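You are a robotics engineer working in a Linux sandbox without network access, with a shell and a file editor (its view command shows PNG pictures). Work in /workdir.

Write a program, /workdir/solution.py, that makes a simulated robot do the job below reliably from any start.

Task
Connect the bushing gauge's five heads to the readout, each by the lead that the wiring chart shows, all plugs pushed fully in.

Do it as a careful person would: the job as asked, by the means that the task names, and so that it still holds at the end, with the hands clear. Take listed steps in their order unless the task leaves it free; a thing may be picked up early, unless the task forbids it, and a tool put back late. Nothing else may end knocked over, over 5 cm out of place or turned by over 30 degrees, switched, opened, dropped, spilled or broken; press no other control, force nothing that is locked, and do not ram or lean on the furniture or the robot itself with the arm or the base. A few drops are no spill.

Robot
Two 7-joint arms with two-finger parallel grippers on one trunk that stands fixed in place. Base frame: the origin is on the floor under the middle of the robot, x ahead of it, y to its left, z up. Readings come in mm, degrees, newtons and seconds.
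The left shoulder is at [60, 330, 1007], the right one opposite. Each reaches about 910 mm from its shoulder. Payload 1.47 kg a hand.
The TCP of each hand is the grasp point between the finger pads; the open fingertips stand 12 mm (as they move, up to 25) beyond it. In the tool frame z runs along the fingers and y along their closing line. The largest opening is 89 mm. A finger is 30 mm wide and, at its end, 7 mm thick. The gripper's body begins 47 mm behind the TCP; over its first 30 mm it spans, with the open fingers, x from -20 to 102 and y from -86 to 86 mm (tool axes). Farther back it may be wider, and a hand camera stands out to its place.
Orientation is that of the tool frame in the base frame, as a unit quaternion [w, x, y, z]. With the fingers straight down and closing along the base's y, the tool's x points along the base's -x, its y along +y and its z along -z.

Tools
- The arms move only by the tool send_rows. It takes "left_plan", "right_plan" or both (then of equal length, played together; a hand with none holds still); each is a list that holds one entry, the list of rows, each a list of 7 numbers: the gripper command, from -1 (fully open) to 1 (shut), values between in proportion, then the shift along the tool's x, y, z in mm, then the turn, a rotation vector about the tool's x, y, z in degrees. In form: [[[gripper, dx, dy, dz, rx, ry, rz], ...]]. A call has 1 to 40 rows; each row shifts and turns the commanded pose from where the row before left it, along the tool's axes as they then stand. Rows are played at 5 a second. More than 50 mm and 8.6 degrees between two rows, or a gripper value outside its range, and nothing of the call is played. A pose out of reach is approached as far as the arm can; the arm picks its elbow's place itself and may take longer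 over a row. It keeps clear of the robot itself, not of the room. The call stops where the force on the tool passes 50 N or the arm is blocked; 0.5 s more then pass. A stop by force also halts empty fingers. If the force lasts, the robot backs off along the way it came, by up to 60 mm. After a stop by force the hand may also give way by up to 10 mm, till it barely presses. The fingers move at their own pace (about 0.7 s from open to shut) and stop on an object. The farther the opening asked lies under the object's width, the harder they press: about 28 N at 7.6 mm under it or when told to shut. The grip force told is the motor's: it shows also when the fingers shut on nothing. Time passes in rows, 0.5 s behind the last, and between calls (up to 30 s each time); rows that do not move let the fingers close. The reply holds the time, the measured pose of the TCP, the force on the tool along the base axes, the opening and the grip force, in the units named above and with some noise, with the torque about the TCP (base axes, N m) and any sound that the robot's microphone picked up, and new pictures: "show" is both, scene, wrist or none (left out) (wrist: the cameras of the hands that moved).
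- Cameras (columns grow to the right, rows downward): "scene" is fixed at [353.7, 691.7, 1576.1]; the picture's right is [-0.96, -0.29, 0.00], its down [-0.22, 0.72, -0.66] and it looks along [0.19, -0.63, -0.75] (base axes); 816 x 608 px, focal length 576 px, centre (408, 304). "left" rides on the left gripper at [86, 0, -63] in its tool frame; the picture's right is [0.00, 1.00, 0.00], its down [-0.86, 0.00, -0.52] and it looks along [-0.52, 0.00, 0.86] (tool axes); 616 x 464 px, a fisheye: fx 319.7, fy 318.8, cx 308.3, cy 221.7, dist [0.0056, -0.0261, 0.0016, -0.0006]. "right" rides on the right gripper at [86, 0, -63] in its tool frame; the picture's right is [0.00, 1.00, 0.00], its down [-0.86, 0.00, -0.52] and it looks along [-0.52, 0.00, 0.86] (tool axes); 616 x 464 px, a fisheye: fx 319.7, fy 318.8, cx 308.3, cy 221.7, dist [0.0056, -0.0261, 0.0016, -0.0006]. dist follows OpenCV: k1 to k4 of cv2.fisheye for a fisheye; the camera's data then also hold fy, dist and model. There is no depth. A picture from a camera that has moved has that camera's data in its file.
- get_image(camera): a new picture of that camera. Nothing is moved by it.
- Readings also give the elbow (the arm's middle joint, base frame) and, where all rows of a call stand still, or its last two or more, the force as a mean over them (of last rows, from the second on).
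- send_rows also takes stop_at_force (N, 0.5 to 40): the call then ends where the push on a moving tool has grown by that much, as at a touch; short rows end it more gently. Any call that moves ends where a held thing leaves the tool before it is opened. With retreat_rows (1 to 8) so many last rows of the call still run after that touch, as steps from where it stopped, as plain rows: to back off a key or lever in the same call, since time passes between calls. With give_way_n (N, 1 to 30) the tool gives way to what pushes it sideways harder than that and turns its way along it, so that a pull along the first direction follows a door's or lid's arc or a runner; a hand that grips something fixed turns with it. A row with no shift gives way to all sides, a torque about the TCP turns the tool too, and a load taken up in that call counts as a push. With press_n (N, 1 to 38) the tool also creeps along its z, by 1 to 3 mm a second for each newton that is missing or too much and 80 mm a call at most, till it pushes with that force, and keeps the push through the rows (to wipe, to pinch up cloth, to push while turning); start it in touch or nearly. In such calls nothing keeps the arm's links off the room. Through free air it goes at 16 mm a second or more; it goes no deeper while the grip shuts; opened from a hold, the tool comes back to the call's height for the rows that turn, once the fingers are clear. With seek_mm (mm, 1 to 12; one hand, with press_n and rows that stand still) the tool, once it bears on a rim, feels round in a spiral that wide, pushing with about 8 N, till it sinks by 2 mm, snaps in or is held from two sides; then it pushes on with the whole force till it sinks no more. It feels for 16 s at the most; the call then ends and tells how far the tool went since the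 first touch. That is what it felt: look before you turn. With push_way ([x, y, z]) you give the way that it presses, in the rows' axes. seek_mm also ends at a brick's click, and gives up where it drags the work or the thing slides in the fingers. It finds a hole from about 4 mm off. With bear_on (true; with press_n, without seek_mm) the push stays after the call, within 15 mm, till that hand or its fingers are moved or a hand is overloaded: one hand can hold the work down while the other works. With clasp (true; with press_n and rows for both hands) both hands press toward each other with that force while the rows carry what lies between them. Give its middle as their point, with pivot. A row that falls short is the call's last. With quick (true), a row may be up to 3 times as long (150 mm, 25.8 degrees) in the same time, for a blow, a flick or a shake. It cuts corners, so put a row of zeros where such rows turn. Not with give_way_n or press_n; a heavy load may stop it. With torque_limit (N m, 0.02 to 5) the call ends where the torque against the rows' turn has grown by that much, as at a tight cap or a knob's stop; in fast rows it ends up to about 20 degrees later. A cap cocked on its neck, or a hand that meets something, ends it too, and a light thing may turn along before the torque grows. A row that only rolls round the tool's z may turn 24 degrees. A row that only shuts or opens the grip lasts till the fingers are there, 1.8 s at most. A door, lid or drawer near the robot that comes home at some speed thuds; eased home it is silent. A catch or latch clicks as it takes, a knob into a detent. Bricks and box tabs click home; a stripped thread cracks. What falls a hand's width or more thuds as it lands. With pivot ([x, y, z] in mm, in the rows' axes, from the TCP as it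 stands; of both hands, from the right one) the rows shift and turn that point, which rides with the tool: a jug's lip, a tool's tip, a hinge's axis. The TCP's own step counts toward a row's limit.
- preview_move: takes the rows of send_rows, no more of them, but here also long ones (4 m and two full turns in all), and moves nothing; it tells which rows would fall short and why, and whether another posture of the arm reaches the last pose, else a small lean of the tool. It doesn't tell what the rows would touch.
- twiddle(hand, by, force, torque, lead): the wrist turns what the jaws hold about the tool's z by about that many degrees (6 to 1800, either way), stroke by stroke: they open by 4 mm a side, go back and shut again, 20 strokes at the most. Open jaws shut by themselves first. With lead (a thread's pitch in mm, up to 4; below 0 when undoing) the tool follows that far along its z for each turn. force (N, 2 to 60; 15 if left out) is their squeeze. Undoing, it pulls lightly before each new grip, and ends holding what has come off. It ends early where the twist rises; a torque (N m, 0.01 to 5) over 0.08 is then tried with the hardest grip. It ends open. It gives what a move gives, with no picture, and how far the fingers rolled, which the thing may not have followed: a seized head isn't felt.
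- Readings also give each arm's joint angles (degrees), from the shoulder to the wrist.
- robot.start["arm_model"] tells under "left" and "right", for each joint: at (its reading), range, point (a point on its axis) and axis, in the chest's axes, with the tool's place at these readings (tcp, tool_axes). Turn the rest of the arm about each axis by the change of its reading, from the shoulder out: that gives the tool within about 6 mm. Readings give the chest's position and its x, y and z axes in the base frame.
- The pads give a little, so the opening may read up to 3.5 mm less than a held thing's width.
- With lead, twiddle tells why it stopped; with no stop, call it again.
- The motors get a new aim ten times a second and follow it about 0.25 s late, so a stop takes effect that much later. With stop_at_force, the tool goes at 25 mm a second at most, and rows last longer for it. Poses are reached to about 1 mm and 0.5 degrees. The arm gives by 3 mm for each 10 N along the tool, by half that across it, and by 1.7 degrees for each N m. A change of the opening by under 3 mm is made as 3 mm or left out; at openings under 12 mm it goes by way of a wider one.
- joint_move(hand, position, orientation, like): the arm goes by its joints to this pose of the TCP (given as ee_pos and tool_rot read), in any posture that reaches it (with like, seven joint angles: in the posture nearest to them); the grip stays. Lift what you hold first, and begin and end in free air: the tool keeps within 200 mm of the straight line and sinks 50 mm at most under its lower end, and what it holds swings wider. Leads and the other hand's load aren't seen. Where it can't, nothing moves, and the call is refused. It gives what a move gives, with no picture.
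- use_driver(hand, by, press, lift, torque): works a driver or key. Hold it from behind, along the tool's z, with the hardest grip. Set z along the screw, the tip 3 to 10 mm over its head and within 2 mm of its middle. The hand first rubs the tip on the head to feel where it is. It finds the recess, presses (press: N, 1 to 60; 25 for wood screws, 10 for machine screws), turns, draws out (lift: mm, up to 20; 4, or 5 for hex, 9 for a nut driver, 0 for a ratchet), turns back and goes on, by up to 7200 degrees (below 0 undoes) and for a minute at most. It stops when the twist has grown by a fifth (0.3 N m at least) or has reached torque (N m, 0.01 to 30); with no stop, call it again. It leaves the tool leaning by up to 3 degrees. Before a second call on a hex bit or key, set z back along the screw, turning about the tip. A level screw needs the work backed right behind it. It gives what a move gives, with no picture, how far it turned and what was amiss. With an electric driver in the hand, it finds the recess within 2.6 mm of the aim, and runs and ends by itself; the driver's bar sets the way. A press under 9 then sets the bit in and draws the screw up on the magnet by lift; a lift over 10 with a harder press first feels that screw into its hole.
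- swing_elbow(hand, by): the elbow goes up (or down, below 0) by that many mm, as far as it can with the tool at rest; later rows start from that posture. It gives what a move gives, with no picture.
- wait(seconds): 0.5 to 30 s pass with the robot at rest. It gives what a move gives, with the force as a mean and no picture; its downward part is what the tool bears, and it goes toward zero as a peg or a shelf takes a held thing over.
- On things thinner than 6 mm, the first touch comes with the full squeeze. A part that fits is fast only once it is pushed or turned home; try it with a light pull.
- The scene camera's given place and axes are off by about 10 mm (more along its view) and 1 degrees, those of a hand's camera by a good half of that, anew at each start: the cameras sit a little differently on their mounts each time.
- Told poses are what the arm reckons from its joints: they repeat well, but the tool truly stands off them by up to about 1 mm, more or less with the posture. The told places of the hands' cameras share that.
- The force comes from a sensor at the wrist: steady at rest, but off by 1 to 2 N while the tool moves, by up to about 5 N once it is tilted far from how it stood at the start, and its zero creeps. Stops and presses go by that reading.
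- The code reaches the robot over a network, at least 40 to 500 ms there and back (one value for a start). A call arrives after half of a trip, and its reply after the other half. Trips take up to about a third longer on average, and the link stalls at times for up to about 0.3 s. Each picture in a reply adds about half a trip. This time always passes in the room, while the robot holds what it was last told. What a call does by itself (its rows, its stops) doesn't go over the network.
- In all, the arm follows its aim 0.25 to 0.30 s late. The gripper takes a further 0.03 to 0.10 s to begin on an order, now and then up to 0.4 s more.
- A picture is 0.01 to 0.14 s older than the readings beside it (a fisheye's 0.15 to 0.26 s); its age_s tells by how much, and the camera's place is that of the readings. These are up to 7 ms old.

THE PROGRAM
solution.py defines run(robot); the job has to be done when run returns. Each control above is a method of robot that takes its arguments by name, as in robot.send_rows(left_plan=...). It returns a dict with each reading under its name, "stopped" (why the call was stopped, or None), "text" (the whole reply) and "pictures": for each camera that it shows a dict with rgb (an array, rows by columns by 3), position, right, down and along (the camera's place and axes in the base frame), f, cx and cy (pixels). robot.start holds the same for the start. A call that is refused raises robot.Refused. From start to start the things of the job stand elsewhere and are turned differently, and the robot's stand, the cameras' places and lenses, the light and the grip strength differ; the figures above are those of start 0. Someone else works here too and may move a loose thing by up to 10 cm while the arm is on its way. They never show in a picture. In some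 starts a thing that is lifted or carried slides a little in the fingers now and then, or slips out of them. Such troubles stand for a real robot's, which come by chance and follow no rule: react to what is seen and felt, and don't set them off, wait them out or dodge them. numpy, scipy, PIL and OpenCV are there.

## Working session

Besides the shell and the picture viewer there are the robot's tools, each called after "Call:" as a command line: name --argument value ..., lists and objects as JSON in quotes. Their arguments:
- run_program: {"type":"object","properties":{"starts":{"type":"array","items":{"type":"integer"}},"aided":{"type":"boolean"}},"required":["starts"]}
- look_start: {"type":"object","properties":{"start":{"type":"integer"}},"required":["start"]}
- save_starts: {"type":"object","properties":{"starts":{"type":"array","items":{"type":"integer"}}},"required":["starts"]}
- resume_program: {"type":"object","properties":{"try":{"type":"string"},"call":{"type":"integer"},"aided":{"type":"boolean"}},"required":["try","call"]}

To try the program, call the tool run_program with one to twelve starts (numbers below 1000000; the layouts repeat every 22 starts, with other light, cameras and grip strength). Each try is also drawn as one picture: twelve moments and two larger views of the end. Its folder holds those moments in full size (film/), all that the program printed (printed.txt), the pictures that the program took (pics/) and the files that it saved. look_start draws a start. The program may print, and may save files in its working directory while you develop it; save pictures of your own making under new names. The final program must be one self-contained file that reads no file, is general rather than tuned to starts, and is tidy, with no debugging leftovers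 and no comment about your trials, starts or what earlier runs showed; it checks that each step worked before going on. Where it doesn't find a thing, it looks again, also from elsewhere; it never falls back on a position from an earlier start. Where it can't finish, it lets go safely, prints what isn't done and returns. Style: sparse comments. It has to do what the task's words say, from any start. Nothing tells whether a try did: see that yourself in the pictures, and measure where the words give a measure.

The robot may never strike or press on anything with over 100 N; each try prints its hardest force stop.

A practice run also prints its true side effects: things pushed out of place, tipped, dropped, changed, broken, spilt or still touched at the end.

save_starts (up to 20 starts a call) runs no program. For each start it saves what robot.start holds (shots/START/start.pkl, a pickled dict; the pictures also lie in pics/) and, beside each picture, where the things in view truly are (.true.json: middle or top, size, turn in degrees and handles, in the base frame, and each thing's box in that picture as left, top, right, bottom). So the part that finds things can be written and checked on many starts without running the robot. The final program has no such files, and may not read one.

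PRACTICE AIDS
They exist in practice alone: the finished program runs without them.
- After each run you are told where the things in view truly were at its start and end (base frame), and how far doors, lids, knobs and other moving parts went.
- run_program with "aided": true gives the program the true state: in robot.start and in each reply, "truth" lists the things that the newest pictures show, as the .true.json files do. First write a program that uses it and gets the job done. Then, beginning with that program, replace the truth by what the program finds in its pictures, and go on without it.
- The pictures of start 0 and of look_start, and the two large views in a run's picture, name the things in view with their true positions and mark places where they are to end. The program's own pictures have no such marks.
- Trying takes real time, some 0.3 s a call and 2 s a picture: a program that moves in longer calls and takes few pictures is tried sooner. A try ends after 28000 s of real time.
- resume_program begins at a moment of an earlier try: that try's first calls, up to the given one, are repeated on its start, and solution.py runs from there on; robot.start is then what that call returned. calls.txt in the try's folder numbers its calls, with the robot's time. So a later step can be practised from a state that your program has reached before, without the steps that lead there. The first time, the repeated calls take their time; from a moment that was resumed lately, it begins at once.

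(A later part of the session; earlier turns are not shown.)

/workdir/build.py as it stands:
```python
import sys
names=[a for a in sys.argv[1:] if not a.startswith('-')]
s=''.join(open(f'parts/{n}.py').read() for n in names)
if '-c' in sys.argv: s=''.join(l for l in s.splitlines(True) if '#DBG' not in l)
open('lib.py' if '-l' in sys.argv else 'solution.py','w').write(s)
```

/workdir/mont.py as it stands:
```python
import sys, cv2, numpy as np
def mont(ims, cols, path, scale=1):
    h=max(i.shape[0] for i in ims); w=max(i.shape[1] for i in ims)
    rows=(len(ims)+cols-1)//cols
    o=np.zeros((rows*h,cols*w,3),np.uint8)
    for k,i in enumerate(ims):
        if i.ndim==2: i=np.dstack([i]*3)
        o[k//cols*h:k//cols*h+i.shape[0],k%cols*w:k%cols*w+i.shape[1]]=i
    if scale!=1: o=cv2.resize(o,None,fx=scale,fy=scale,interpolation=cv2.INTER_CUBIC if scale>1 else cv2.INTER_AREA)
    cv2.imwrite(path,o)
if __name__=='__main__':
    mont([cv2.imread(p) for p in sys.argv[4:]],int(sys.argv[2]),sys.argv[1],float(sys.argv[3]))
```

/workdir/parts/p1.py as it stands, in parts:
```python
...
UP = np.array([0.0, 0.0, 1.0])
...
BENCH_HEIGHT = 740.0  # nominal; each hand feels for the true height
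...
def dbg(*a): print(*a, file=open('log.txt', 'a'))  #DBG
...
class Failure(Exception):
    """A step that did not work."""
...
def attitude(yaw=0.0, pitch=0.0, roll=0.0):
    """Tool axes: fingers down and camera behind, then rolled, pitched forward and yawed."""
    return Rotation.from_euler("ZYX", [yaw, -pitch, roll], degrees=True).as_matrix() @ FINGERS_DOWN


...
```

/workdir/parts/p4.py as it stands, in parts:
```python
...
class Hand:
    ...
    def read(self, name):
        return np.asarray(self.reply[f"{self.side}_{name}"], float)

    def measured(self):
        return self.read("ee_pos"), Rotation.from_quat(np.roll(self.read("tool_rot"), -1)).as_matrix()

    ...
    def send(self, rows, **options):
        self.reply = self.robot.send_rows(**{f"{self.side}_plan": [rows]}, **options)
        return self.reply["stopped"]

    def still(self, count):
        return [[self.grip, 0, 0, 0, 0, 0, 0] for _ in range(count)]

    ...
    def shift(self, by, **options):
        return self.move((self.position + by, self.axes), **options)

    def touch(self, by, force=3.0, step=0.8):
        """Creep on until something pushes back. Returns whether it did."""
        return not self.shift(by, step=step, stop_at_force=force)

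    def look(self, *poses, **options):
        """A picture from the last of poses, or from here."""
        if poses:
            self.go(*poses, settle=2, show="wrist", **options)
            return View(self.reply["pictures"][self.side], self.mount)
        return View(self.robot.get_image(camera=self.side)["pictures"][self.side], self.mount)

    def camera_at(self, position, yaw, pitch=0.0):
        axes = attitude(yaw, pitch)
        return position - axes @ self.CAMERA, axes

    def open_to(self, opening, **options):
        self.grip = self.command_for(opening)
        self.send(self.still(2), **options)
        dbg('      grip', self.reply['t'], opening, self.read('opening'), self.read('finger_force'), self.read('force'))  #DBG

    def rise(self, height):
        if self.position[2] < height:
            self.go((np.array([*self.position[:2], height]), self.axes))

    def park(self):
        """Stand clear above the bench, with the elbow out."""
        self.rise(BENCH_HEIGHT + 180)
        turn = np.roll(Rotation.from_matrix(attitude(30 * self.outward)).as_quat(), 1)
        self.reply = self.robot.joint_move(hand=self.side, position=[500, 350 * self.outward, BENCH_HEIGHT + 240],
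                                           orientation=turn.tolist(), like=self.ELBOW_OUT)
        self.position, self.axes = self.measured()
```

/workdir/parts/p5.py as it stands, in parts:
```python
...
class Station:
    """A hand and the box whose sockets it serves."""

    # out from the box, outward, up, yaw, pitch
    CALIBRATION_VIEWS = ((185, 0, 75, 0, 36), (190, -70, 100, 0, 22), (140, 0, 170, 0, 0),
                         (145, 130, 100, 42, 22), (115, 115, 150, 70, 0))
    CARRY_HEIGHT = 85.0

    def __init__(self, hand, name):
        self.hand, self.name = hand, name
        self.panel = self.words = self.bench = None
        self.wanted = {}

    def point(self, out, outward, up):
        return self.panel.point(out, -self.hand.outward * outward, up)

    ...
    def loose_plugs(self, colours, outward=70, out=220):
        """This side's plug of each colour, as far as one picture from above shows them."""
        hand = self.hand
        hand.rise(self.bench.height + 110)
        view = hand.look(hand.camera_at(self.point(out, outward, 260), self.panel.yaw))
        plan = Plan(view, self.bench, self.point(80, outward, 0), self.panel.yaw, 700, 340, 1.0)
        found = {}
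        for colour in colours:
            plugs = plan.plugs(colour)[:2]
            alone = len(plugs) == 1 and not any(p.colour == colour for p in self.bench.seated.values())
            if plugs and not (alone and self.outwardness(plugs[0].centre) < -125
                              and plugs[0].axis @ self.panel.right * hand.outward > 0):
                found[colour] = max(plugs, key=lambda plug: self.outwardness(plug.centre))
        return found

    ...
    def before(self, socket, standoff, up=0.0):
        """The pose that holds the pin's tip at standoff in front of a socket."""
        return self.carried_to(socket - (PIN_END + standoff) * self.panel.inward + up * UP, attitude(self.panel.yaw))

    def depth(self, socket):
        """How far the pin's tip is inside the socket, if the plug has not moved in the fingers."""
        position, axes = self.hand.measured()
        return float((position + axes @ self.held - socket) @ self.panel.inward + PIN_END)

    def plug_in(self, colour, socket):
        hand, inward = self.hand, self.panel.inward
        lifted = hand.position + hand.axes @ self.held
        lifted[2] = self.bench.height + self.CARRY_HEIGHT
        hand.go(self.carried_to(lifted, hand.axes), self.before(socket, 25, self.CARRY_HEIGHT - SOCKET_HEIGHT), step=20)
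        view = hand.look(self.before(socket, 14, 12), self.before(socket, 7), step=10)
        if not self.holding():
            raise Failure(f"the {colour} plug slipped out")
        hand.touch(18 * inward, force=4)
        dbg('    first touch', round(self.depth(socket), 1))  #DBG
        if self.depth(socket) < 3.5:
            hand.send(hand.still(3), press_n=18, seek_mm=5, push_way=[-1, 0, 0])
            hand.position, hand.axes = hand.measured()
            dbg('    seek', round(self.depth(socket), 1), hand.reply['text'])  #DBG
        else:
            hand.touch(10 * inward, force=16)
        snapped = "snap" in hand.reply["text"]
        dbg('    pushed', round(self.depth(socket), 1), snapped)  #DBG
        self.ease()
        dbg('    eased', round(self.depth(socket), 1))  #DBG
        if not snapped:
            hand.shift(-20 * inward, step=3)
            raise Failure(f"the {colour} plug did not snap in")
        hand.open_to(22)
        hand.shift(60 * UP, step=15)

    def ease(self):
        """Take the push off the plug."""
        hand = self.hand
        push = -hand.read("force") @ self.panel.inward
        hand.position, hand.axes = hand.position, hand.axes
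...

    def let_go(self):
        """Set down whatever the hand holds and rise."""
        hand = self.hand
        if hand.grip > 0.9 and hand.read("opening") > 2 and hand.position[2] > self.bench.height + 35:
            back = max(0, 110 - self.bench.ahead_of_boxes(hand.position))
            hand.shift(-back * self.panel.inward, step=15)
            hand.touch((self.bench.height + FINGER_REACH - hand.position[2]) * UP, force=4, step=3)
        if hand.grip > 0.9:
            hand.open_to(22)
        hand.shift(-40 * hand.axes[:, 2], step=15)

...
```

```bash
cd /workdir && grep -v '^      mv\|^      [a-z]* \[\|^      grip' runs/012_start1/log.txt | cut -c1-260
```

```text
   row 1.2 [647.1 257.1 770.2] 0.4
   fit [  1.31   2.15 -10.66  -0.34   0.23   0.03 639.11 259.84 780.19   0.16] [5, 5, 5, 1, 2] 0.29 0.82
   row 1.2 [650.8 -63.7 771.6] -0.9
   fit [  1.15   1.6  -13.15   0.07   0.06  -0.38 638.6  -61.89 780.05  -0.1 ] [5, 5, 5, 1, 2] 0.27 1.04
   chart ['yellow', 'red', 'blue', 'white', 'green'] (array([0, 1, 2, 3, 4]), np.float32(0.83606386), np.float32(0.36997557)) (array([1, 3, 0, 4, 2]), np.float32(0.8958586), np.float32(0.11330795))
== gauge green 52.2 [  93.5  -43.5  -74.8  117.9  -42.6   79.5 -146.6]
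   grasp [470.4 354.2 747. ] 87 cost 2.3 -8.0 0 22 4.6 2.7
    close (array([-0.6, -0.2]), np.float64(-0.0), 0.08)
    touch False 4.6
   regrip at [486.6 373.1 747. ] 87
    close (array([-0.8,  0.7]), np.float64(0.3), 0.15)
    touch True 0.2
    first touch 0.9
    seek 8.6 t: 95.9
left_ee_pos: [616.7, 170.2, 801.0]
left_tool_rot: [-0.024, 0.0, 1.0, -0.011]
left_force: [-1.0, -0.1, 0.0]
left_mean force: [-7.92, -0.86, 1.11]
left_torque: [0.01, -0.04, -0.02]
left_opening: 12.8
left_finger_force: 27.5
left_joint angles: [146.9, -58.5, -113.9, 94.3, -54.5, 68.5, -133.4]
left_elbow: [305.1, 433.0, 1142.1]
right_ee_pos: [499.9, -350.0, 979.8]
right_tool_rot: [-0.001, 0.257, 0.966, -0.001]
right_force: [0.1, -0.5, 0.1]
right_mean force: [0.31, -0.38, 0.24]
right_torque: [0.08, 0.02, 0.0]
right_opening: 88.9
right_finger_force: 0.1
right_joint angles: [-25.7, -6.3, 22.3, 121.2, 2.5, 64.9, -154.8]
right_elbow: [83.0, -318.9, 1303.8]
left joints allow a turn about the tool's z of: [40.0, -330.0]
the left tool went since the first touch: [7.6, 0.4, 1.1]
chest position: [0.1, 0.1, 1006.9]
chest axes: [[1.0, 0.0, 0.0], [0.0, 1.0, 0.0], [0.0, 0.0, 1.0]]
heard: snap
stopped in row 3 (left hand): it sank and bears again, or is held from two sides; the commanded pose is now the measured one
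    pushed 8.6 True
    eased 8.6
== gauge white 102.2 [  93.6  -42.9  -75.   117.7  -42.1   79.5 -146.8]
   grasp [520.7 309.8 747. ] 100 cost 0.0 -8.0 0 22 0.0 7.3
    close (array([ 0.5, -0.3]), np.float64(0.1), 0.18)
    touch True 0.5
    first touch 1.8
    seek 6.4 t: 143.0
left_ee_pos: [613.3, 214.8, 800.0]
left_tool_rot: [-0.004, 0.0, 1.0, -0.001]
left_force: [-7.4, 0.3, -1.2]
left_mean force: [-7.65, -0.51, 0.54]
left_torque: [-0.01, 0.18, 0.0]
left_opening: 12.8
left_finger_force: 27.7
left_joint angles: [138.8, -58.2, -111.0, 100.1, -59.2, 67.2, -133.7]
left_elbow: [286.9, 464.1, 1145.0]
right_ee_pos: [499.8, -349.8, 980.0]
right_tool_rot: [-0.001, 0.257, 0.966, -0.001]
right_force: [0.3, -0.7, 0.2]
right_mean force: [0.08, -0.49, 0.13]
right_torque: [0.12, 0.04, 0.0]
right_opening: 88.9
right_finger_force: 0.2
right_joint angles: [-25.6, -6.3, 22.1, 121.1, 2.5, 64.9, -154.8]
right_elbow: [83.0, -318.9, 1303.8]
left joints allow a turn about the tool's z of: [40.0, -330.0]
the left tool went since the first touch: [3.2, 0.0, 0.7]
chest position: [-0.0, 0.1, 1006.9]
chest axes: [[1.0, 0.0, 0.0001], [0.0, 1.0, 0.0], [-0.0001, 0.0, 1.0]]
    pushed 6.4 False
    eased 6.3
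   FAILED the white plug did not snap in
== gauge white 157.5 [  95.1  -47.1  -74.2  117.4  -45.6   82.2 -144.3]
   grasp [540.4 219.3 747. ] 353 cost 0.0 -8.0 0 22 0.0 7.3
    close (array([-0.1, -0.2]), np.float64(-0.2), 0.08)
    touch True 0.2
    first touch 1.7
    seek 9.7 t: 184.3
left_ee_pos: [617.3, 214.8, 800.9]
left_tool_rot: [-0.033, 0.004, 0.999, 0.001]
left_force: [-1.1, 0.1, 0.5]
left_mean force: [-9.21, 0.69, 1.86]
left_torque: [0.01, -0.02, 0.02]
left_opening: 12.8
left_finger_force: 27.7
left_joint angles: [141.2, -60.3, -110.9, 95.2, -57.4, 72.1, -136.1]
left_elbow: [296.0, 457.0, 1135.9]
right_ee_pos: [499.9, -349.8, 980.0]
right_tool_rot: [-0.001, 0.257, 0.966, -0.001]
right_force: [0.1, -0.4, 0.1]
right_mean force: [0.2, -0.51, 0.11]
right_torque: [0.06, 0.02, 0.0]
right_opening: 88.9
right_finger_force: 0.1
right_joint angles: [-25.5, -6.3, 22.1, 121.1, 2.5, 64.9, -154.8]
right_elbow: [83.0, -318.9, 1303.8]
left joints allow a turn about the tool's z of: [40.0, -330.0]
the left tool went since the first touch: [8.1, 0.1, 1.5]
chest position: [0.1, 0.1, 1006.9]
chest axes: [[1.0, 0.0, 0.0], [0.0, 1.0, 0.0], [0.0, 0.0, 1.0]]
heard: snap
stopped in row 3 (left hand): it sank and bears again, or is held from two sides; the commanded pose is now the measured one
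    pushed 9.7 True
    eased 9.7
== gauge blue 190.5 [  95.2  -47.   -74.4  117.3  -45.4   82.1 -144.6]
   grasp [558.  437.5 747. ] 89 cost 0.0 -8.0 0 22 0.0 7.3
    close (array([-0.7,  0.1]), np.float64(0.2), 0.09)
    touch True 0.4
    first touch 1.0
    seek 9.2 t: 216.9
left_ee_pos: [616.7, 259.3, 800.9]
left_tool_rot: [-0.035, -0.004, 0.999, 0.004]
left_force: [-0.1, -0.5, -0.3]
left_mean force: [-10.14, 0.42, 2.3]
left_torque: [-0.01, 0.02, -0.01]
left_opening: 12.8
left_finger_force: 28.0
left_joint angles: [135.2, -61.2, -108.9, 96.8, -59.4, 73.5, -138.1]
left_elbow: [283.0, 481.0, 1133.0]
right_ee_pos: [499.9, -349.9, 980.0]
right_tool_rot: [-0.001, 0.257, 0.966, -0.001]
right_force: [0.0, -0.5, 0.0]
right_mean force: [0.07, -0.55, -0.13]
right_torque: [0.08, 0.0, -0.01]
right_opening: 88.9
right_finger_force: 0.1
right_joint angles: [-25.4, -6.3, 22.0, 121.2, 2.5, 64.9, -154.8]
right_elbow: [83.0, -318.9, 1303.8]
left joints allow a turn about the tool's z of: [40.0, -340.0]
the left tool went since the first touch: [7.9, -0.1, 1.7]
chest position: [0.1, 0.1, 1006.9]
chest axes: [[1.0, 0.0, 0.0], [0.0, 1.0, 0.0], [0.0, 0.0, 1.0]]
heard: snap
stopped in row 3 (left hand): it sank and bears again, or is held from two sides; the commanded pose is now the measured one
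    pushed 9.2 True
    eased 9.3
== gauge yellow 223.0 [  96.   -48.6  -74.2  116.9  -46.6   83.4 -143.5]
   grasp [604.7 314.1 747. ] 82 cost 2.0 -8.0 -20 22 0.0 1.2
    close (array([0.2, 0.1]), np.float64(-0.0), 0.04)
    touch True -0.5
   regrip at [567.2 334.8 747. ] 82
    close (array([0.9, 1.9]), np.float64(0.0), 0.16)
    touch True 0.4
    first touch 1.6
    seek 9.3 t: 263.0
left_ee_pos: [617.0, 349.3, 800.5]
left_tool_rot: [-0.024, -0.005, 1.0, 0.003]
left_force: [-0.2, 0.5, 0.3]
left_mean force: [-8.91, 0.97, 2.18]
left_torque: [-0.01, 0.03, 0.0]
left_opening: 12.8
left_finger_force: 28.0
left_joint angles: [124.7, -60.0, -108.9, 99.5, -60.1, 71.4, -146.1]
left_elbow: [249.9, 517.0, 1139.0]
right_ee_pos: [499.8, -350.0, 979.9]
right_tool_rot: [-0.001, 0.257, 0.966, -0.001]
right_force: [0.0, -0.7, 0.1]
right_mean force: [-0.12, -0.65, 0.27]
right_torque: [0.11, 0.01, -0.01]
right_opening: 88.9
right_finger_force: 0.1
right_joint angles: [-25.3, -6.3, 21.9, 121.2, 2.5, 64.9, -154.8]
right_elbow: [83.0, -318.9, 1303.8]
left joints allow a turn about the tool's z of: [30.0, -350.0]
the left tool went since the first touch: [7.7, -0.3, 1.4]
chest position: [0.1, 0.1, 1006.9]
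chest axes: [[1.0, 0.0, 0.0], [0.0, 1.0, 0.0], [0.0, 0.0, 1.0]]
heard: snap
stopped in row 3 (left hand): it sank and bears again, or is held from two sides; the commanded pose is now the measured one
    pushed 9.3 True
    eased 9.3
== gauge red 269.1 [  95.   -46.3  -74.6  117.3  -44.9   81.8 -144.5]
   grasp [468.  449.4 747. ] 85 cost 0.0 -8.0 0 22 0.0 7.3
    close (array([-0.3, -0.2]), np.float64(0.2), 0.08)
    touch True 0.5
    first touch 1.8
    seek 9.3 t: 295.8
left_ee_pos: [616.9, 304.6, 801.1]
left_tool_rot: [-0.031, -0.003, 1.0, 0.002]
left_force: [-0.2, 0.0, -0.2]
left_mean force: [-9.32, 0.19, 2.37]
left_torque: [-0.06, -0.02, -0.01]
left_opening: 12.8
left_finger_force: 27.8
left_joint angles: [129.9, -60.2, -109.2, 98.4, -59.0, 72.3, -142.7]
left_elbow: [267.0, 499.8, 1137.9]
right_ee_pos: [499.9, -349.9, 979.9]
right_tool_rot: [-0.001, 0.257, 0.966, -0.001]
right_force: [0.1, -0.4, 0.4]
right_mean force: [0.08, -0.47, 0.16]
right_torque: [0.07, 0.02, -0.01]
right_opening: 88.9
right_finger_force: 0.1
right_joint angles: [-25.3, -6.3, 21.9, 121.1, 2.5, 64.9, -154.8]
right_elbow: [83.0, -318.9, 1303.8]
left joints allow a turn about the tool's z of: [30.0, -340.0]
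the left tool went since the first touch: [7.7, -0.1, 1.5]
chest position: [0.1, 0.1, 1006.9]
chest axes: [[1.0, 0.0, 0.0], [0.0, 1.0, 0.0], [0.0, 0.0, 1.0]]
heard: snap
stopped in row 3 (left hand): it sank and bears again, or is held from two sides; the commanded pose is now the measured one
    pushed 9.3 True
    eased 9.3
== readout blue 307.1 [  -9.6    3.4   34.4  111.7   -1.8   65.5 -154.5]
   grasp [ 566.9 -160.2  746.8] 270 cost 0.0 -8.0 0 22 0.0 7.3
    close (array([-0.6, -0.3]), np.float64(0.1), 0.04)
    touch True 0.4
    first touch 2.3
    seek 11.2 t: 335.1
left_ee_pos: [500.0, 350.0, 980.1]
left_tool_rot: [0.0, -0.259, 0.966, -0.001]
left_force: [0.6, 0.4, 0.4]
left_mean force: [0.49, 0.34, 0.36]
left_torque: [-0.05, 0.07, 0.01]
left_opening: 21.6
left_finger_force: 0.1
left_joint angles: [-24.6, -6.4, 21.1, 121.4, 2.7, 64.6, -154.8]
left_elbow: [81.9, 319.1, 1304.0]
right_ee_pos: [617.5, 30.4, 800.1]
right_tool_rot: [-0.024, 0.006, 1.0, -0.01]
right_force: [-1.8, 0.0, 0.6]
right_mean force: [-8.23, 0.23, 1.64]
right_torque: [0.11, -0.04, 0.02]
right_opening: 12.8
right_finger_force: 27.9
right_joint angles: [12.6, 57.3, 34.8, 65.6, -30.4, 68.7, -132.6]
right_elbow: [316.9, -242.0, 1129.0]
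right joints allow a turn about the tool's z of: [340.0, -50.0]
the right tool went since the first touch: [7.9, 0.9, 1.2]
chest position: [0.1, 0.1, 1006.9]
chest axes: [[1.0, 0.0, 0.0], [0.0, 1.0, 0.0], [0.0, 0.0, 1.0]]
heard: snap
stopped in row 3 (right hand): it sank and bears again, or is held from two sides; the commanded pose is now the measured one
    pushed 11.2 True
    eased 11.2
== readout yellow 341.5 [ -22.7    4.2   48.   111.9   -3.3   65.2 -153.1]
   grasp [ 532.8 -174.1  746.8] 270 cost 0.0 -8.0 0 22 0.0 7.3
    close (array([-0.2, -0.2]), np.float64(-0.2), 0.03)
    touch True 0.3
    first touch 2.7
    seek 12.1 t: 369.2
left_ee_pos: [500.0, 349.7, 980.0]
left_tool_rot: [0.0, -0.259, 0.966, -0.001]
left_force: [0.0, 0.2, 0.5]
left_mean force: [0.04, 0.32, 0.43]
left_torque: [-0.02, -0.02, 0.0]
left_opening: 21.6
left_finger_force: 0.0
left_joint angles: [-24.5, -6.4, 21.1, 121.4, 2.7, 64.6, -154.7]
left_elbow: [81.9, 319.1, 1304.0]
right_ee_pos: [619.0, -16.5, 800.5]
right_tool_rot: [-0.032, 0.0, 0.999, 0.033]
right_force: [-1.9, -0.2, 0.9]
right_mean force: [-8.2, -0.79, 2.21]
right_torque: [0.07, -0.01, 0.01]
right_opening: 12.8
right_finger_force: 27.7
right_joint angles: [-1.7, 54.6, 44.2, 77.7, -33.6, 63.2, -134.6]
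right_elbow: [322.1, -301.1, 1146.0]
right joints allow a turn about the tool's z of: [340.0, -50.0]
the right tool went since the first touch: [8.5, -1.1, 1.5]
chest position: [0.1, 0.1, 1006.9]
chest axes: [[1.0, 0.0, 0.0001], [0.0, 1.0, 0.0], [-0.0001, 0.0, 1.0]]
heard: snap
stopped in row 3 (right hand): it sank and bears again, or is held from two sides; the commanded pose is now the measured one
    pushed 12.1 True
    eased 12.1
== readout green 375.4 [ -38.7    6.7   65.   111.9   -6.5   65.4 -151.2]
   grasp [ 483.2 -223.6  746.8] 268 cost 0.0 -8.0 0 22 0.0 7.3
    close (array([-0.4, -0.3]), np.float64(-0.2), 0.04)
    touch True 0.4
    first touch 4.3
    pushed 8.2 False
    eased 8.1
   FAILED the green plug did not snap in
== readout green 416.9 [ -53.2   23.2   87.   110.7  -24.9   70.1 -137.1]
   grasp [536.2 -63.4 746.8] 0 cost 0.0 -8.0 0 22 0.0 7.3
    close (array([ 0.2, -0.2]), np.float64(-0.4), 0.05)
    touch True 0.3
    first touch 1.2
    seek 10.4 t: 442.2
left_ee_pos: [500.0, 349.8, 979.9]
left_tool_rot: [0.0, -0.259, 0.966, -0.001]
left_force: [0.2, 0.3, 0.5]
left_mean force: [0.02, 0.24, 0.28]
left_torque: [-0.03, 0.01, 0.01]
left_opening: 21.6
left_finger_force: 0.2
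left_joint angles: [-24.4, -6.4, 21.0, 121.4, 2.7, 64.6, -154.7]
left_elbow: [82.1, 320.0, 1304.0]
right_ee_pos: [617.1, -59.6, 800.2]
right_tool_rot: [-0.021, 0.007, 1.0, -0.007]
right_force: [-0.7, 0.4, -0.7]
right_mean force: [-7.73, 0.6, 1.04]
right_torque: [0.12, 0.03, 0.02]
right_opening: 12.8
right_finger_force: 27.9
right_joint angles: [-9.5, 54.8, 51.3, 82.9, -43.6, 66.3, -130.0]
right_elbow: [321.0, -332.0, 1149.1]
right joints allow a turn about the tool's z of: [350.0, -50.0]
the right tool went since the first touch: [7.5, 0.8, 1.0]
chest position: [0.1, 0.1, 1006.9]
chest axes: [[1.0, 0.0, 0.0], [0.0, 1.0, 0.0], [0.0, 0.0, 1.0]]
heard: snap
stopped in row 3 (right hand): it sank and bears again, or is held from two sides; the commanded pose is now the measured one
    pushed 10.4 True
    eased 10.4
== readout red 448.3 [ -53.3   19.    85.2  111.4  -20.5   68.  -140.2]
   FAILED the red plug is not where it was seen
== readout red 456.9 [ -52.3   17.2   83.3  111.2  -18.3   67.9 -141.9]
   grasp [ 395.6 -114.7  746.8] 278 cost 1.1 -16 0 19 0.0 7.3
    close (array([ 0.2, -0.5]), np.float64(-0.6), 0.01)
    touch True 0.9
   regrip at [ 446.7 -123.1  746.8] 278
    close (array([-0.4,  1. ]), np.float64(4.5), 0.11)
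    touch True 0.9
    first touch 2.8
    seek 11.9 t: 496.7
left_ee_pos: [500.0, 349.7, 979.9]
left_tool_rot: [0.0, -0.259, 0.966, -0.001]
left_force: [0.1, 0.7, 0.1]
left_mean force: [-0.18, 0.77, 0.37]
left_torque: [-0.11, 0.01, 0.0]
left_opening: 21.6
left_finger_force: 0.2
left_joint angles: [-24.4, -6.4, 20.9, 121.4, 2.6, 64.6, -154.7]
left_elbow: [81.9, 320.0, 1304.0]
right_ee_pos: [618.6, -105.2, 800.9]
right_tool_rot: [-0.023, 0.0, 1.0, -0.002]
right_force: [-0.1, 0.0, -1.3]
right_mean force: [-8.28, 0.33, 1.78]
right_torque: [0.11, 0.08, -0.02]
right_opening: 12.8
right_finger_force: 28.0
right_joint angles: [-133.5, -42.8, 148.2, 90.0, 26.1, 57.3, -173.8]
right_elbow: [240.1, -180.9, 1191.9]
right joints allow a turn about the tool's z of: [360.0, -10.0]
the right tool went since the first touch: [8.4, 0.0, 1.2]
chest position: [0.2, 0.1, 1006.9]
chest axes: [[1.0, 0.0, 0.0], [0.0, 1.0, 0.0], [0.0, 0.0, 1.0]]
heard: snap
stopped in row 3 (right hand): it sank and bears again, or is held from two sides; the commanded pose is now the measured one
    pushed 11.9 True
    eased 11.9
== readout white 502.9 [-113.7   -3.7  136.6  112.2    3.    65.  -158.5]
   grasp [ 431.1 -261.1  746.8] 278 cost 0.0 -8.0 0 22 0.0 7.3
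    close (array([-0.2, -0.2]), np.float64(0.0), 0.09)
    touch True 1.1
    first touch 3.2
    seek 12.3 t: 529.3
left_ee_pos: [499.9, 349.8, 980.0]
left_tool_rot: [0.0, -0.259, 0.966, -0.001]
left_force: [0.0, 0.8, 0.2]
left_mean force: [-0.07, 0.87, 0.06]
left_torque: [-0.11, -0.01, 0.0]
left_opening: 21.6
left_finger_force: 0.0
left_joint angles: [-24.3, -6.4, 20.9, 121.4, 2.6, 64.6, -154.7]
left_elbow: [81.9, 320.0, 1304.0]
right_ee_pos: [619.6, -150.1, 800.7]
right_tool_rot: [-0.02, -0.003, 1.0, -0.006]
right_force: [-1.8, -1.1, 0.6]
right_mean force: [-8.27, -1.33, 2.24]
right_torque: [0.16, -0.03, -0.03]
right_opening: 12.8
right_finger_force: 27.8
right_joint angles: [-139.3, -39.0, 152.0, 94.7, 21.3, 54.2, -175.7]
right_elbow: [243.0, -205.0, 1205.8]
right joints allow a turn about the tool's z of: [360.0, -10.0]
the right tool went since the first touch: [7.9, 0.0, 1.1]
chest position: [0.1, 0.1, 1006.9]
chest axes: [[1.0, 0.0001, 0.0001], [-0.0001, 1.0, 0.0], [-0.0001, 0.0, 1.0]]
heard: snap
stopped in row 3 (right hand): it sank and bears again, or is held from two sides; the commanded pose is now the measured one
    pushed 12.3 True
    eased 12.3
```

View /workdir/runs/012_start1/film.png

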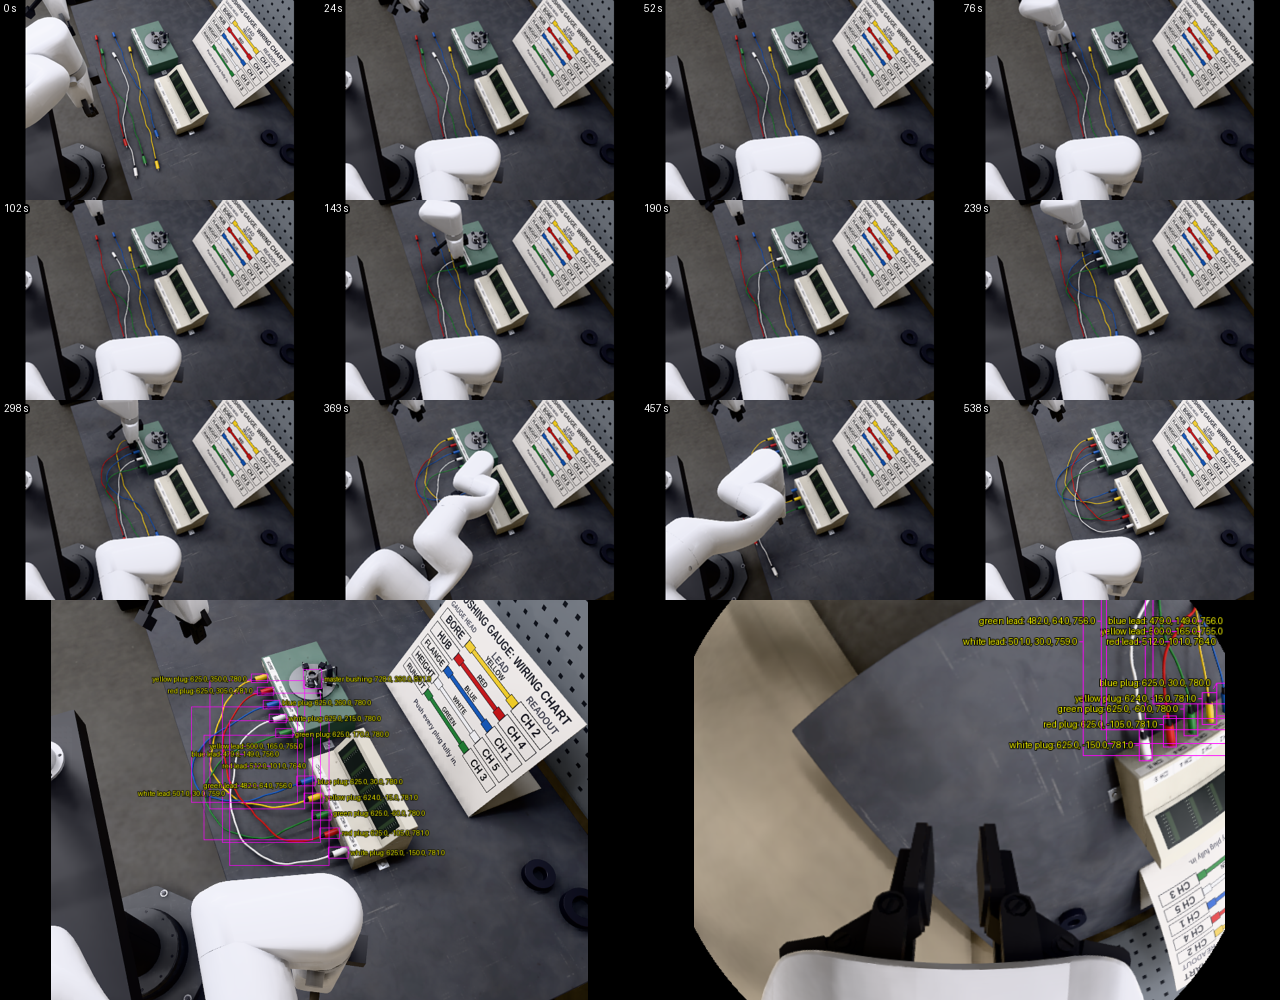

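```bash
cd /workdir && grep -n -B7 -A3 'first touch 4.3' runs/012_start1/log.txt | cut -c1-220; grep -B2 'first touch [0-9]' runs/012_start1/log.txt | grep -v '^--' | cut -c1-150 | head -24;  ls runs/012_start1/pics/*_left.png | head -12 | xargs python mont.py v/a.png 4 0.65
```

```text
491-      mv r 386.8 [ 483.2 -215.3  760.5] [ 0.8 -0.4  4.4] [ 0.3 -0.7  0.5] 21.6 stopped in row 9 (right hand): the force on the tool changed by as much as was asked; the  
492-    touch True 0.4
493-      mv r 387.6 [ 484.  -215.7  765.5] [-0.1  0.  -0.6] [ 0.2 -0.4  0.4] 21.1  
494-      grip 388.8 0 12.8 28.5 [ 0.5 -0.6 -0.1]
495-      mv r 392.8 [581.4 -60.9 843.2] [ 0.6  0.1 -0.1] [ 0.6 -0.6  0. ] 12.8  
496-      mv r 395.0 [599.4 -60.9 798.7] [ 1.5 -0.4 -0.3] [ 0.1 -0.6 -0.2] 12.8  
497-      mv r 399.0 [617.4 -60.9 798.7] [-6.6  1.   0.4] [-0.6  0.3  0.1] 12.8 stopped in row 17 (right hand): the force on the tool changed by as much as was asked; the 
498:    first touch 4.3
499-      mv r 402.4 [620.8 -59.9 799.1] [-5.9  0.   0.4] [-14.   -3.1   4.6] 12.8  
500-    pushed 8.2 False
501-      mv r 404.2 [615.4 -59.9 799.1] [-0.7 -0.1  0.2] [-3.4  0.5  0.7] 12.8  
      mv l 83.8 [600.2 170.4 798.7] [0.1 0.3 1.1] [ 0.   0.1 -0.1] 12.8  
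      mv l 87.0 [618.2 170.5 798.7] [-10.1  -0.5   0.9] [-0.5 -0.9  0.3] 12.8 stopped in row 13 (left hand): the force on the tool changed by as much 
    first touch 0.9
      mv l 122.3 [599.8 214.7 799. ] [-0.2 -0.3 -0.6] [ 0.2 -0.1  0.3] 12.8  
      mv l 125.8 [617.8 214.8 799. ] [-9.2 -0.2  0.2] [-0.5 -0.6  0.4] 12.8 stopped in row 15 (left hand): the force on the tool changed by as much as
    first touch 1.8
      mv l 176.2 [599.3 215.  798.7] [-0.6 -0.3  0.3] [0.1 0.1 0.1] 12.8  
      mv l 179.6 [617.3 215.  798.7] [-9.4 -0.   0.4] [-0.3  0.5  0.4] 12.8 stopped in row 14 (left hand): the force on the tool changed by as much as
    first touch 1.7
      mv l 209.4 [599.1 259.4 798.9] [-0.3  0.6 -0.3] [0.3 0.1 0.3] 12.8  
      mv l 212.8 [617.1 259.4 798.9] [-10.    0.2   0.2] [-0.6 -0.6  0.6] 12.8 stopped in row 14 (left hand): the force on the tool changed by as much
    first touch 1.0
      mv l 255.7 [599.8 349.5 798.9] [-1.4 -0.1 -0.2] [ 0.3 -0.1  0.2] 12.8  
      mv l 259.2 [617.8 349.5 798.9] [-9.5  0.2 -0.2] [-0.6  0.2  0.2] 12.8 stopped in row 15 (left hand): the force on the tool changed by as much as
    first touch 1.6
      mv l 288.3 [599.4 304.4 799. ] [0.1 0.5 0.1] [0.5 0.3 0.3] 12.8  
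      mv l 291.9 [617.4 304.5 799. ] [-9.2 -0.1  0.5] [-0.1 -0.6  0.4] 12.8 stopped in row 15 (left hand): the force on the tool changed by as much as
    first touch 1.8
      mv r 327.8 [598.3  27.3 798.7] [-0.2  0.3  0. ] [ 0.1 -0.4 -0.1] 12.8  
      mv r 331.6 [616.3  27.2 798.7] [-8.6  2.5  0.2] [-0.3  1.8 -0.7] 12.8 stopped in row 16 (right hand): the force on the tool changed by as much a
    first touch 2.3
      mv r 361.8 [598.7 -16.7 798.6] [-0.2  0.2 -0. ] [ 0.2 -0.3  0.2] 12.8  
      mv r 365.6 [616.7 -16.7 798.6] [-8.3  0.8  0.3] [-0.7  1.5 -0.5] 12.8 stopped in row 16 (right hand): the force on the tool changed by as much a
    first touch 2.7
```

View /workdir/v/a.png

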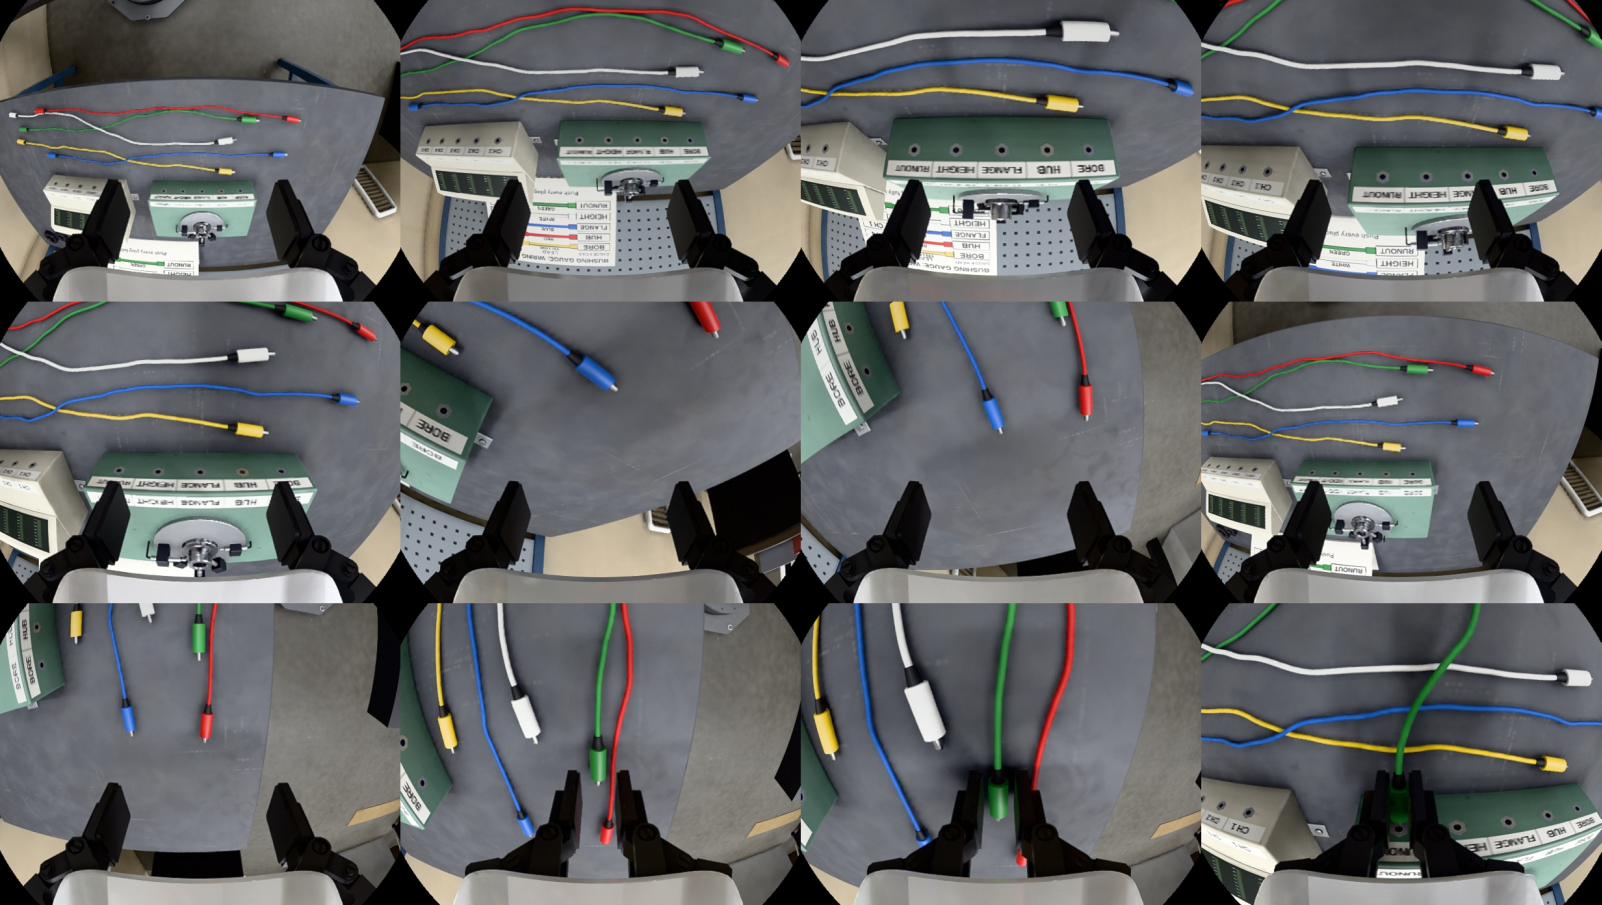

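```bash
cd /workdir && python - <<'E'
s=open('parts/p5.py').read()
s=s.replace("""(190, -70, 100, 0, 22), (140, 0, 170, 0, 0),
                         (145, 130, 100, 42, 22), (115, 115, 150, 70, 0))""","""(190, 70, 100, 0, 22), (140, 0, 170, 0, 0),
                         (145, -130, 100, 42, 22), (115, -115, 150, 70, 0))""")
a=s.index("        hand.touch(18 * inward, force=4)");b=s.index("    def let_go")
s=s[:a]+'''        hand.touch(18 * inward, force=4)
        first = self.depth(socket)
        dbg('    first touch', round(first, 1), (hand.position - self.before(socket, 0)[0])[1:].round(1))  #DBG
        snapped = False
        for force in (9, 20, 28):
            hand.touch((10 + force / 2.6) * inward, force=force, step=1.0)
            snapped = snapped or "snap" in hand.reply["text"]
            dbg('    push', force, round(self.depth(socket) - first, 1), (hand.position - self.before(socket, 0)[0])[1:].round(1), hand.read('force'), snapped)  #DBG
            if force == 9 and self.depth(socket) - first < 1.0:
                hand.send(hand.still(3), press_n=12, seek_mm=5, push_way=[-1, 0, 0])
                hand.position, hand.axes = hand.measured()
                snapped = "snap" in hand.reply["text"]
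                dbg('    seek', round(self.depth(socket) - first, 1), (hand.position - self.before(socket, 0)[0])[1:].round(1), snapped, hand.reply['stopped'][:80])  #DBG
            if snapped:
                break
        if not snapped:
            hand.shift(-20 * inward, step=3)
            raise Failure(f"the {colour} plug did not snap in")
        hand.open_to(22)
        hand.shift(60 * UP, step=15)

'''+s[b:]
s=s.replace("""        hand.rise(self.bench.height + 110)
        view = hand.look(hand.camera_at(self.point(out, outward, 260), self.panel.yaw))
""","""        hand.reset_at(*hand.camera_at(self.point(out, outward, 260), self.panel.yaw))
        view = hand.look()
""")
open('parts/p5.py','w').write(s)
s=open('parts/p4.py').read()
a=s.index("    def park")
s=s[:a]+'''    def reset_at(self, position, axes):
        """Go to a pose high above the bench, and there stand with the elbow out."""
        self.rise(BENCH_HEIGHT + 230)
        turn = np.roll(Rotation.from_matrix(axes).as_quat(), 1)
        self.reply = self.robot.joint_move(hand=self.side, position=list(map(float, position)),
                                           orientation=turn.tolist(), like=self.ELBOW_OUT)
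        self.position, self.axes = self.measured()
        dbg('      jm', self.reply['t'], self.position, self.reply['stopped'], self.read('joint angles'))  #DBG

    def park(self):
        self.reset_at([500, 350 * self.outward, BENCH_HEIGHT + 240], attitude(30 * self.outward))
'''
open('parts/p4.py','w').write(s)
E
cat > check.py <<'E'
import sys,glob,re
for d in sys.argv[1:]:
    print('#####',d)
    for l in open(d+'/log.txt'):
        if not re.match(r'      (mv|grip|jm|[a-z]+ \[)',l): print(l.rstrip().replace('np.float64','').replace('np.float32','').replace('array','')[:200])
E
python build.py p1 p2 p2b p3 p4 p5 && python -c "import solution"
```

```text
(no output)
```

Call:
run_program --starts '[0,2,9,10]'

```text
start 0: the program ran to its end; ended at 525 s after 245 calls; force stops 0; side effects: none; picture: runs/013_start0/film.png
truly, at the start (base frame, mm): yellow lead middle [668.0, -58.0, 743.0]; yellow plug middle [667.0, 236.0, 746.0], turned 178.0 degrees; yellow plug middle [670.0, -353.0, 746.0], turned 5.0 degrees; red lead middle [537.0, 167.0, 743.0]; red plug middle [586.0, 458.0, 746.0], turned 139.0 degrees; red plug middle [488.0, -123.0, 746.0], turned -8.0 degrees; blue lead middle [609.0, -26.0, 743.0]; blue plug middle [625.0, 268.0, 746.0], turned -3.0 degrees; blue plug middle [590.0, -320.0, 746.0], turned 176.0 degrees; white lead middle [651.0, 91.0, 743.0]; white plug middle [647.0, 386.0, 746.0], turned -179.0 degrees; white plug middle [658.0, -204.0, 746.0], turned 2.0 degrees; green lead middle [565.0, 42.0, 743.0]; green plug middle [576.0, 336.0, 746.0], turned 177.0 degrees; green plug middle [554.0, -253.0, 746.0], turned -2.0 degrees
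truly, at the end (base frame, mm): yellow lead middle [605.0, 44.0, 749.0]; yellow plug middle [674.0, 274.0, 747.0], turned 10.0 degrees; yellow plug middle [675.0, -65.0, 780.0], turned -96.0 degrees; red lead middle [541.0, 59.0, 754.0]; red plug middle [556.0, 340.0, 747.0], turned -14.0 degrees; red plug middle [675.0, -155.0, 780.0], turned 91.0 degrees; blue lead middle [590.0, 100.0, 756.0]; blue plug middle [675.0, 210.0, 780.0], turned -89.0 degrees; blue plug middle [675.0, -20.0, 780.0], turned -93.0 degrees; white lead middle [564.0, -13.0, 755.0]; white plug middle [675.0, 165.0, 780.0], turned 90.0 degrees; white plug middle [675.0, -200.0, 780.0], turned -90.0 degrees; green lead middle [534.0, 0.0, 757.0]; green plug middle [675.0, 120.0, 780.0], turned 81.0 degrees; green plug middle [675.0, -110.0, 780.0], turned -94.0 degrees; master bushing middle [778.0, 210.0, 831.0], turned -90.0 degrees
gauge the yellow plug has moved
gauge the yellow plug has moved
gauge the left hand did not reach [617. 261. 781.]
gauge the fingers missed the yellow plug
gauge there is no room for the fingers at the yellow plug
gauge there is no room for the fingers at the yellow plug
gauge there is no room for the fingers at the yellow plug
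gauge there is no room for the fingers at the yellow plug
gauge there is no room for the fingers at the yellow plug
gauge there is no room for the fingers at the yellow plug
gauge there is no room for the fingers at the yellow plug
gauge left: ['yellow', 'red']
readout left: []

start 2: the program ran to its end; ended at 482 s after 228 calls; force stops 0; side effects: none; picture: runs/013_start2/film.png
truly, at the start (base frame, mm): yellow lead middle [616.0, -65.0, 743.0]; yellow plug middle [615.0, 230.0, 746.0], turned 178.0 degrees; yellow plug middle [618.0, -360.0, 746.0], turned 6.0 degrees; red lead middle [482.0, -114.0, 743.0]; red plug middle [432.0, 175.0, 746.0], turned 10.0 degrees; red plug middle [531.0, -404.0, 746.0], turned 110.0 degrees; blue lead middle [569.0, -70.0, 743.0]; blue plug middle [588.0, 223.0, 746.0], turned -11.0 degrees; blue plug middle [568.0, -365.0, 746.0], turned 180.0 degrees; white lead middle [545.0, 23.0, 743.0]; white plug middle [573.0, 316.0, 746.0], turned 172.0 degrees; white plug middle [543.0, -269.0, 746.0], turned 8.0 degrees; green lead middle [452.0, -65.0, 743.0]; green plug middle [492.0, 227.0, 746.0], turned 174.0 degrees; green plug middle [426.0, -358.0, 746.0], turned -5.0 degrees; master bushing middle [728.0, 110.0, 831.0], turned -90.0 degrees
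truly, at the end (base frame, mm): yellow lead middle [536.0, -25.0, 755.0]; yellow plug middle [624.0, 199.0, 780.0], turned 72.0 degrees; yellow plug middle [625.0, -165.0, 780.0], turned -92.0 degrees; red lead middle [522.0, -68.0, 758.0]; red plug middle [625.0, 155.0, 780.0], turned -89.0 degrees; red plug middle [625.0, -255.0, 780.0], turned -91.0 degrees; blue lead middle [503.0, -14.0, 755.0]; blue plug middle [625.0, 110.0, 780.0], turned 80.0 degrees; blue plug middle [625.0, -120.0, 780.0], turned -96.0 degrees; white lead middle [501.0, -112.0, 755.0]; white plug middle [625.0, 65.0, 780.0], turned 83.0 degrees; white plug middle [625.0, -300.0, 780.0], turned 102.0 degrees; green lead middle [481.0, -98.0, 756.0]; green plug middle [625.0, 20.0, 780.0], turned 87.0 degrees; green plug middle [625.0, -210.0, 780.0], turned 94.0 degrees; master bushing middle [728.0, 110.0, 831.0], turned -90.0 degrees
gauge the left hand did not reach [565. 240. 781.]
gauge left: []
readout left: []

start 9: the program crashed; ended at 259 s after 117 calls; force stops 0; side effects: gw blue lead a is still touched; picture: runs/013_start9/film.png
truly, at the start (base frame, mm): yellow lead middle [444.0, 15.0, 743.0]; yellow plug middle [510.0, 302.0, 746.0], turned 170.0 degrees; yellow plug middle [381.0, -273.0, 746.0], turned -12.0 degrees; red lead middle [415.0, 168.0, 743.0]; red plug middle [432.0, 463.0, 746.0], turned 11.0 degrees; red plug middle [398.0, -126.0, 746.0], turned 0.0 degrees; blue lead middle [539.0, 165.0, 743.0]; blue plug middle [563.0, 459.0, 746.0], turned -4.0 degrees; blue plug middle [513.0, -129.0, 746.0], turned 175.0 degrees; white lead middle [482.0, 99.0, 743.0]; white plug middle [491.0, 393.0, 746.0], turned 177.0 degrees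; white plug middle [475.0, -195.0, 746.0], turned -1.0 degrees; green lead middle [538.0, -19.0, 743.0]; green plug middle [561.0, 275.0, 746.0], turned 175.0 degrees; green plug middle [517.0, -313.0, 746.0], turned -4.0 degrees; master bushing middle [678.0, 260.0, 831.0], turned -90.0 degrees
truly, at the end (base frame, mm): yellow lead middle [448.0, 121.0, 749.0]; yellow plug middle [575.0, 349.0, 780.0], turned -76.0 degrees; yellow plug middle [404.0, -168.0, 747.0], turned 172.0 degrees; red lead middle [415.0, 168.0, 743.0]; red plug middle [433.0, 463.0, 746.0], turned 133.0 degrees; red plug middle [399.0, -126.0, 746.0], turned -1.0 degrees; blue lead middle [523.0, 147.0, 750.0]; blue plug middle [571.0, 259.0, 781.0], turned 125.0 degrees; blue plug middle [496.0, -125.0, 747.0], turned 175.0 degrees; white lead middle [470.0, 73.0, 749.0]; white plug middle [575.0, 215.0, 779.0], turned -57.0 degrees; white plug middle [470.0, -200.0, 747.0], turned 168.0 degrees; green lead middle [486.0, -8.0, 750.0]; green plug middle [575.0, 170.0, 780.0], turned -87.0 degrees; green plug middle [522.0, -283.0, 747.0], turned 172.0 degrees; master bushing middle [678.0, 260.0, 831.0], turned -90.0 degrees
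gauge the fingers missed the green plug
gauge the fingers missed the green plug
Traceback (most recent call last):
  File "solution.py", line 970, in run
    print(station.name, "left:", station.connect_all())
                                 ~~~~~~~~~~~~~~~~~~~^^
  File "solution.py", line 941, in connect_all
    self.plug_in(colour, socket)
    ~~~~~~~~~~~~^^^^^^^^^^^^^^^^
  File "solution.py", line 908, in plug_in
    dbg('    seek', round(self.depth(socket) - first, 1), (hand.position - self.before(socket, 0)[0])[1:].round(1), snapped, hand.reply['stopped'][:80])  #DBG
                                                                                                                             ~~~~~~~~~~~~~~~~~~~~~^^^^^
TypeError: 'NoneType' object is not subscriptable

start 10: the program ran to its end; ended at 577 s after 300 calls; force stops 0; side effects: none; picture: runs/013_start10/film.png
truly, at the start (base frame, mm): yellow lead middle [472.0, -199.0, 743.0]; yellow plug middle [484.0, 96.0, 746.0], turned 175.0 degrees; yellow plug middle [461.0, -493.0, 746.0], turned 8.0 degrees; red lead middle [434.0, -53.0, 743.0]; red plug middle [426.0, 242.0, 746.0], turned 19.0 degrees; red plug middle [442.0, -348.0, 746.0], turned 5.0 degrees; blue lead middle [571.0, -141.0, 744.0]; blue plug middle [603.0, 152.0, 746.0], turned 175.0 degrees; blue plug middle [553.0, -435.0, 746.0], turned 3.0 degrees; white lead middle [542.0, -6.0, 743.0]; white plug middle [563.0, 286.0, 746.0], turned 175.0 degrees; white plug middle [512.0, -297.0, 746.0], turned -4.0 degrees; green lead middle [539.0, -33.0, 743.0]; green plug middle [474.0, 252.0, 746.0], turned -170.0 degrees; green plug middle [608.0, -317.0, 746.0], turned 19.0 degrees; master bushing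 middle [728.0, 110.0, 831.0], turned -90.0 degrees
truly, at the end (base frame, mm): yellow lead middle [507.0, 1.0, 756.0]; yellow plug middle [625.0, 200.0, 780.0], turned -83.0 degrees; yellow plug middle [625.0, -165.0, 780.0], turned -96.0 degrees; red lead middle [472.0, -49.0, 753.0]; red plug middle [625.0, 155.0, 780.0], turned -86.0 degrees; red plug middle [441.0, -335.0, 747.0], turned -179.0 degrees; blue lead middle [540.0, -9.0, 758.0]; blue plug middle [625.0, 110.0, 780.0], turned 83.0 degrees; blue plug middle [625.0, -120.0, 780.0], turned -93.0 degrees; white lead middle [489.0, -52.0, 750.0]; white plug middle [625.0, 65.0, 780.0], turned 87.0 degrees; white plug middle [503.0, -321.0, 747.0], turned -171.0 degrees; green lead middle [515.0, -98.0, 750.0]; green plug middle [625.0, 20.0, 780.0], turned 88.0 degrees; green plug middle [628.0, -328.0, 746.0], turned -150.0 degrees; master bushing middle [728.0, 110.0, 831.0], turned -90.0 degrees
gauge left: []
readout the fingers missed the green plug
readout the fingers missed the green plug
readout the fingers missed the green plug
readout the fingers missed the green plug
readout the fingers missed the green plug
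readout the fingers missed the green plug
readout the fingers missed the green plug
readout the fingers missed the green plug
readout the fingers missed the green plug
readout the fingers missed the green plug
readout the fingers missed the green plug
readout the fingers missed the green plug
readout left: ['red', 'white', 'green']
```

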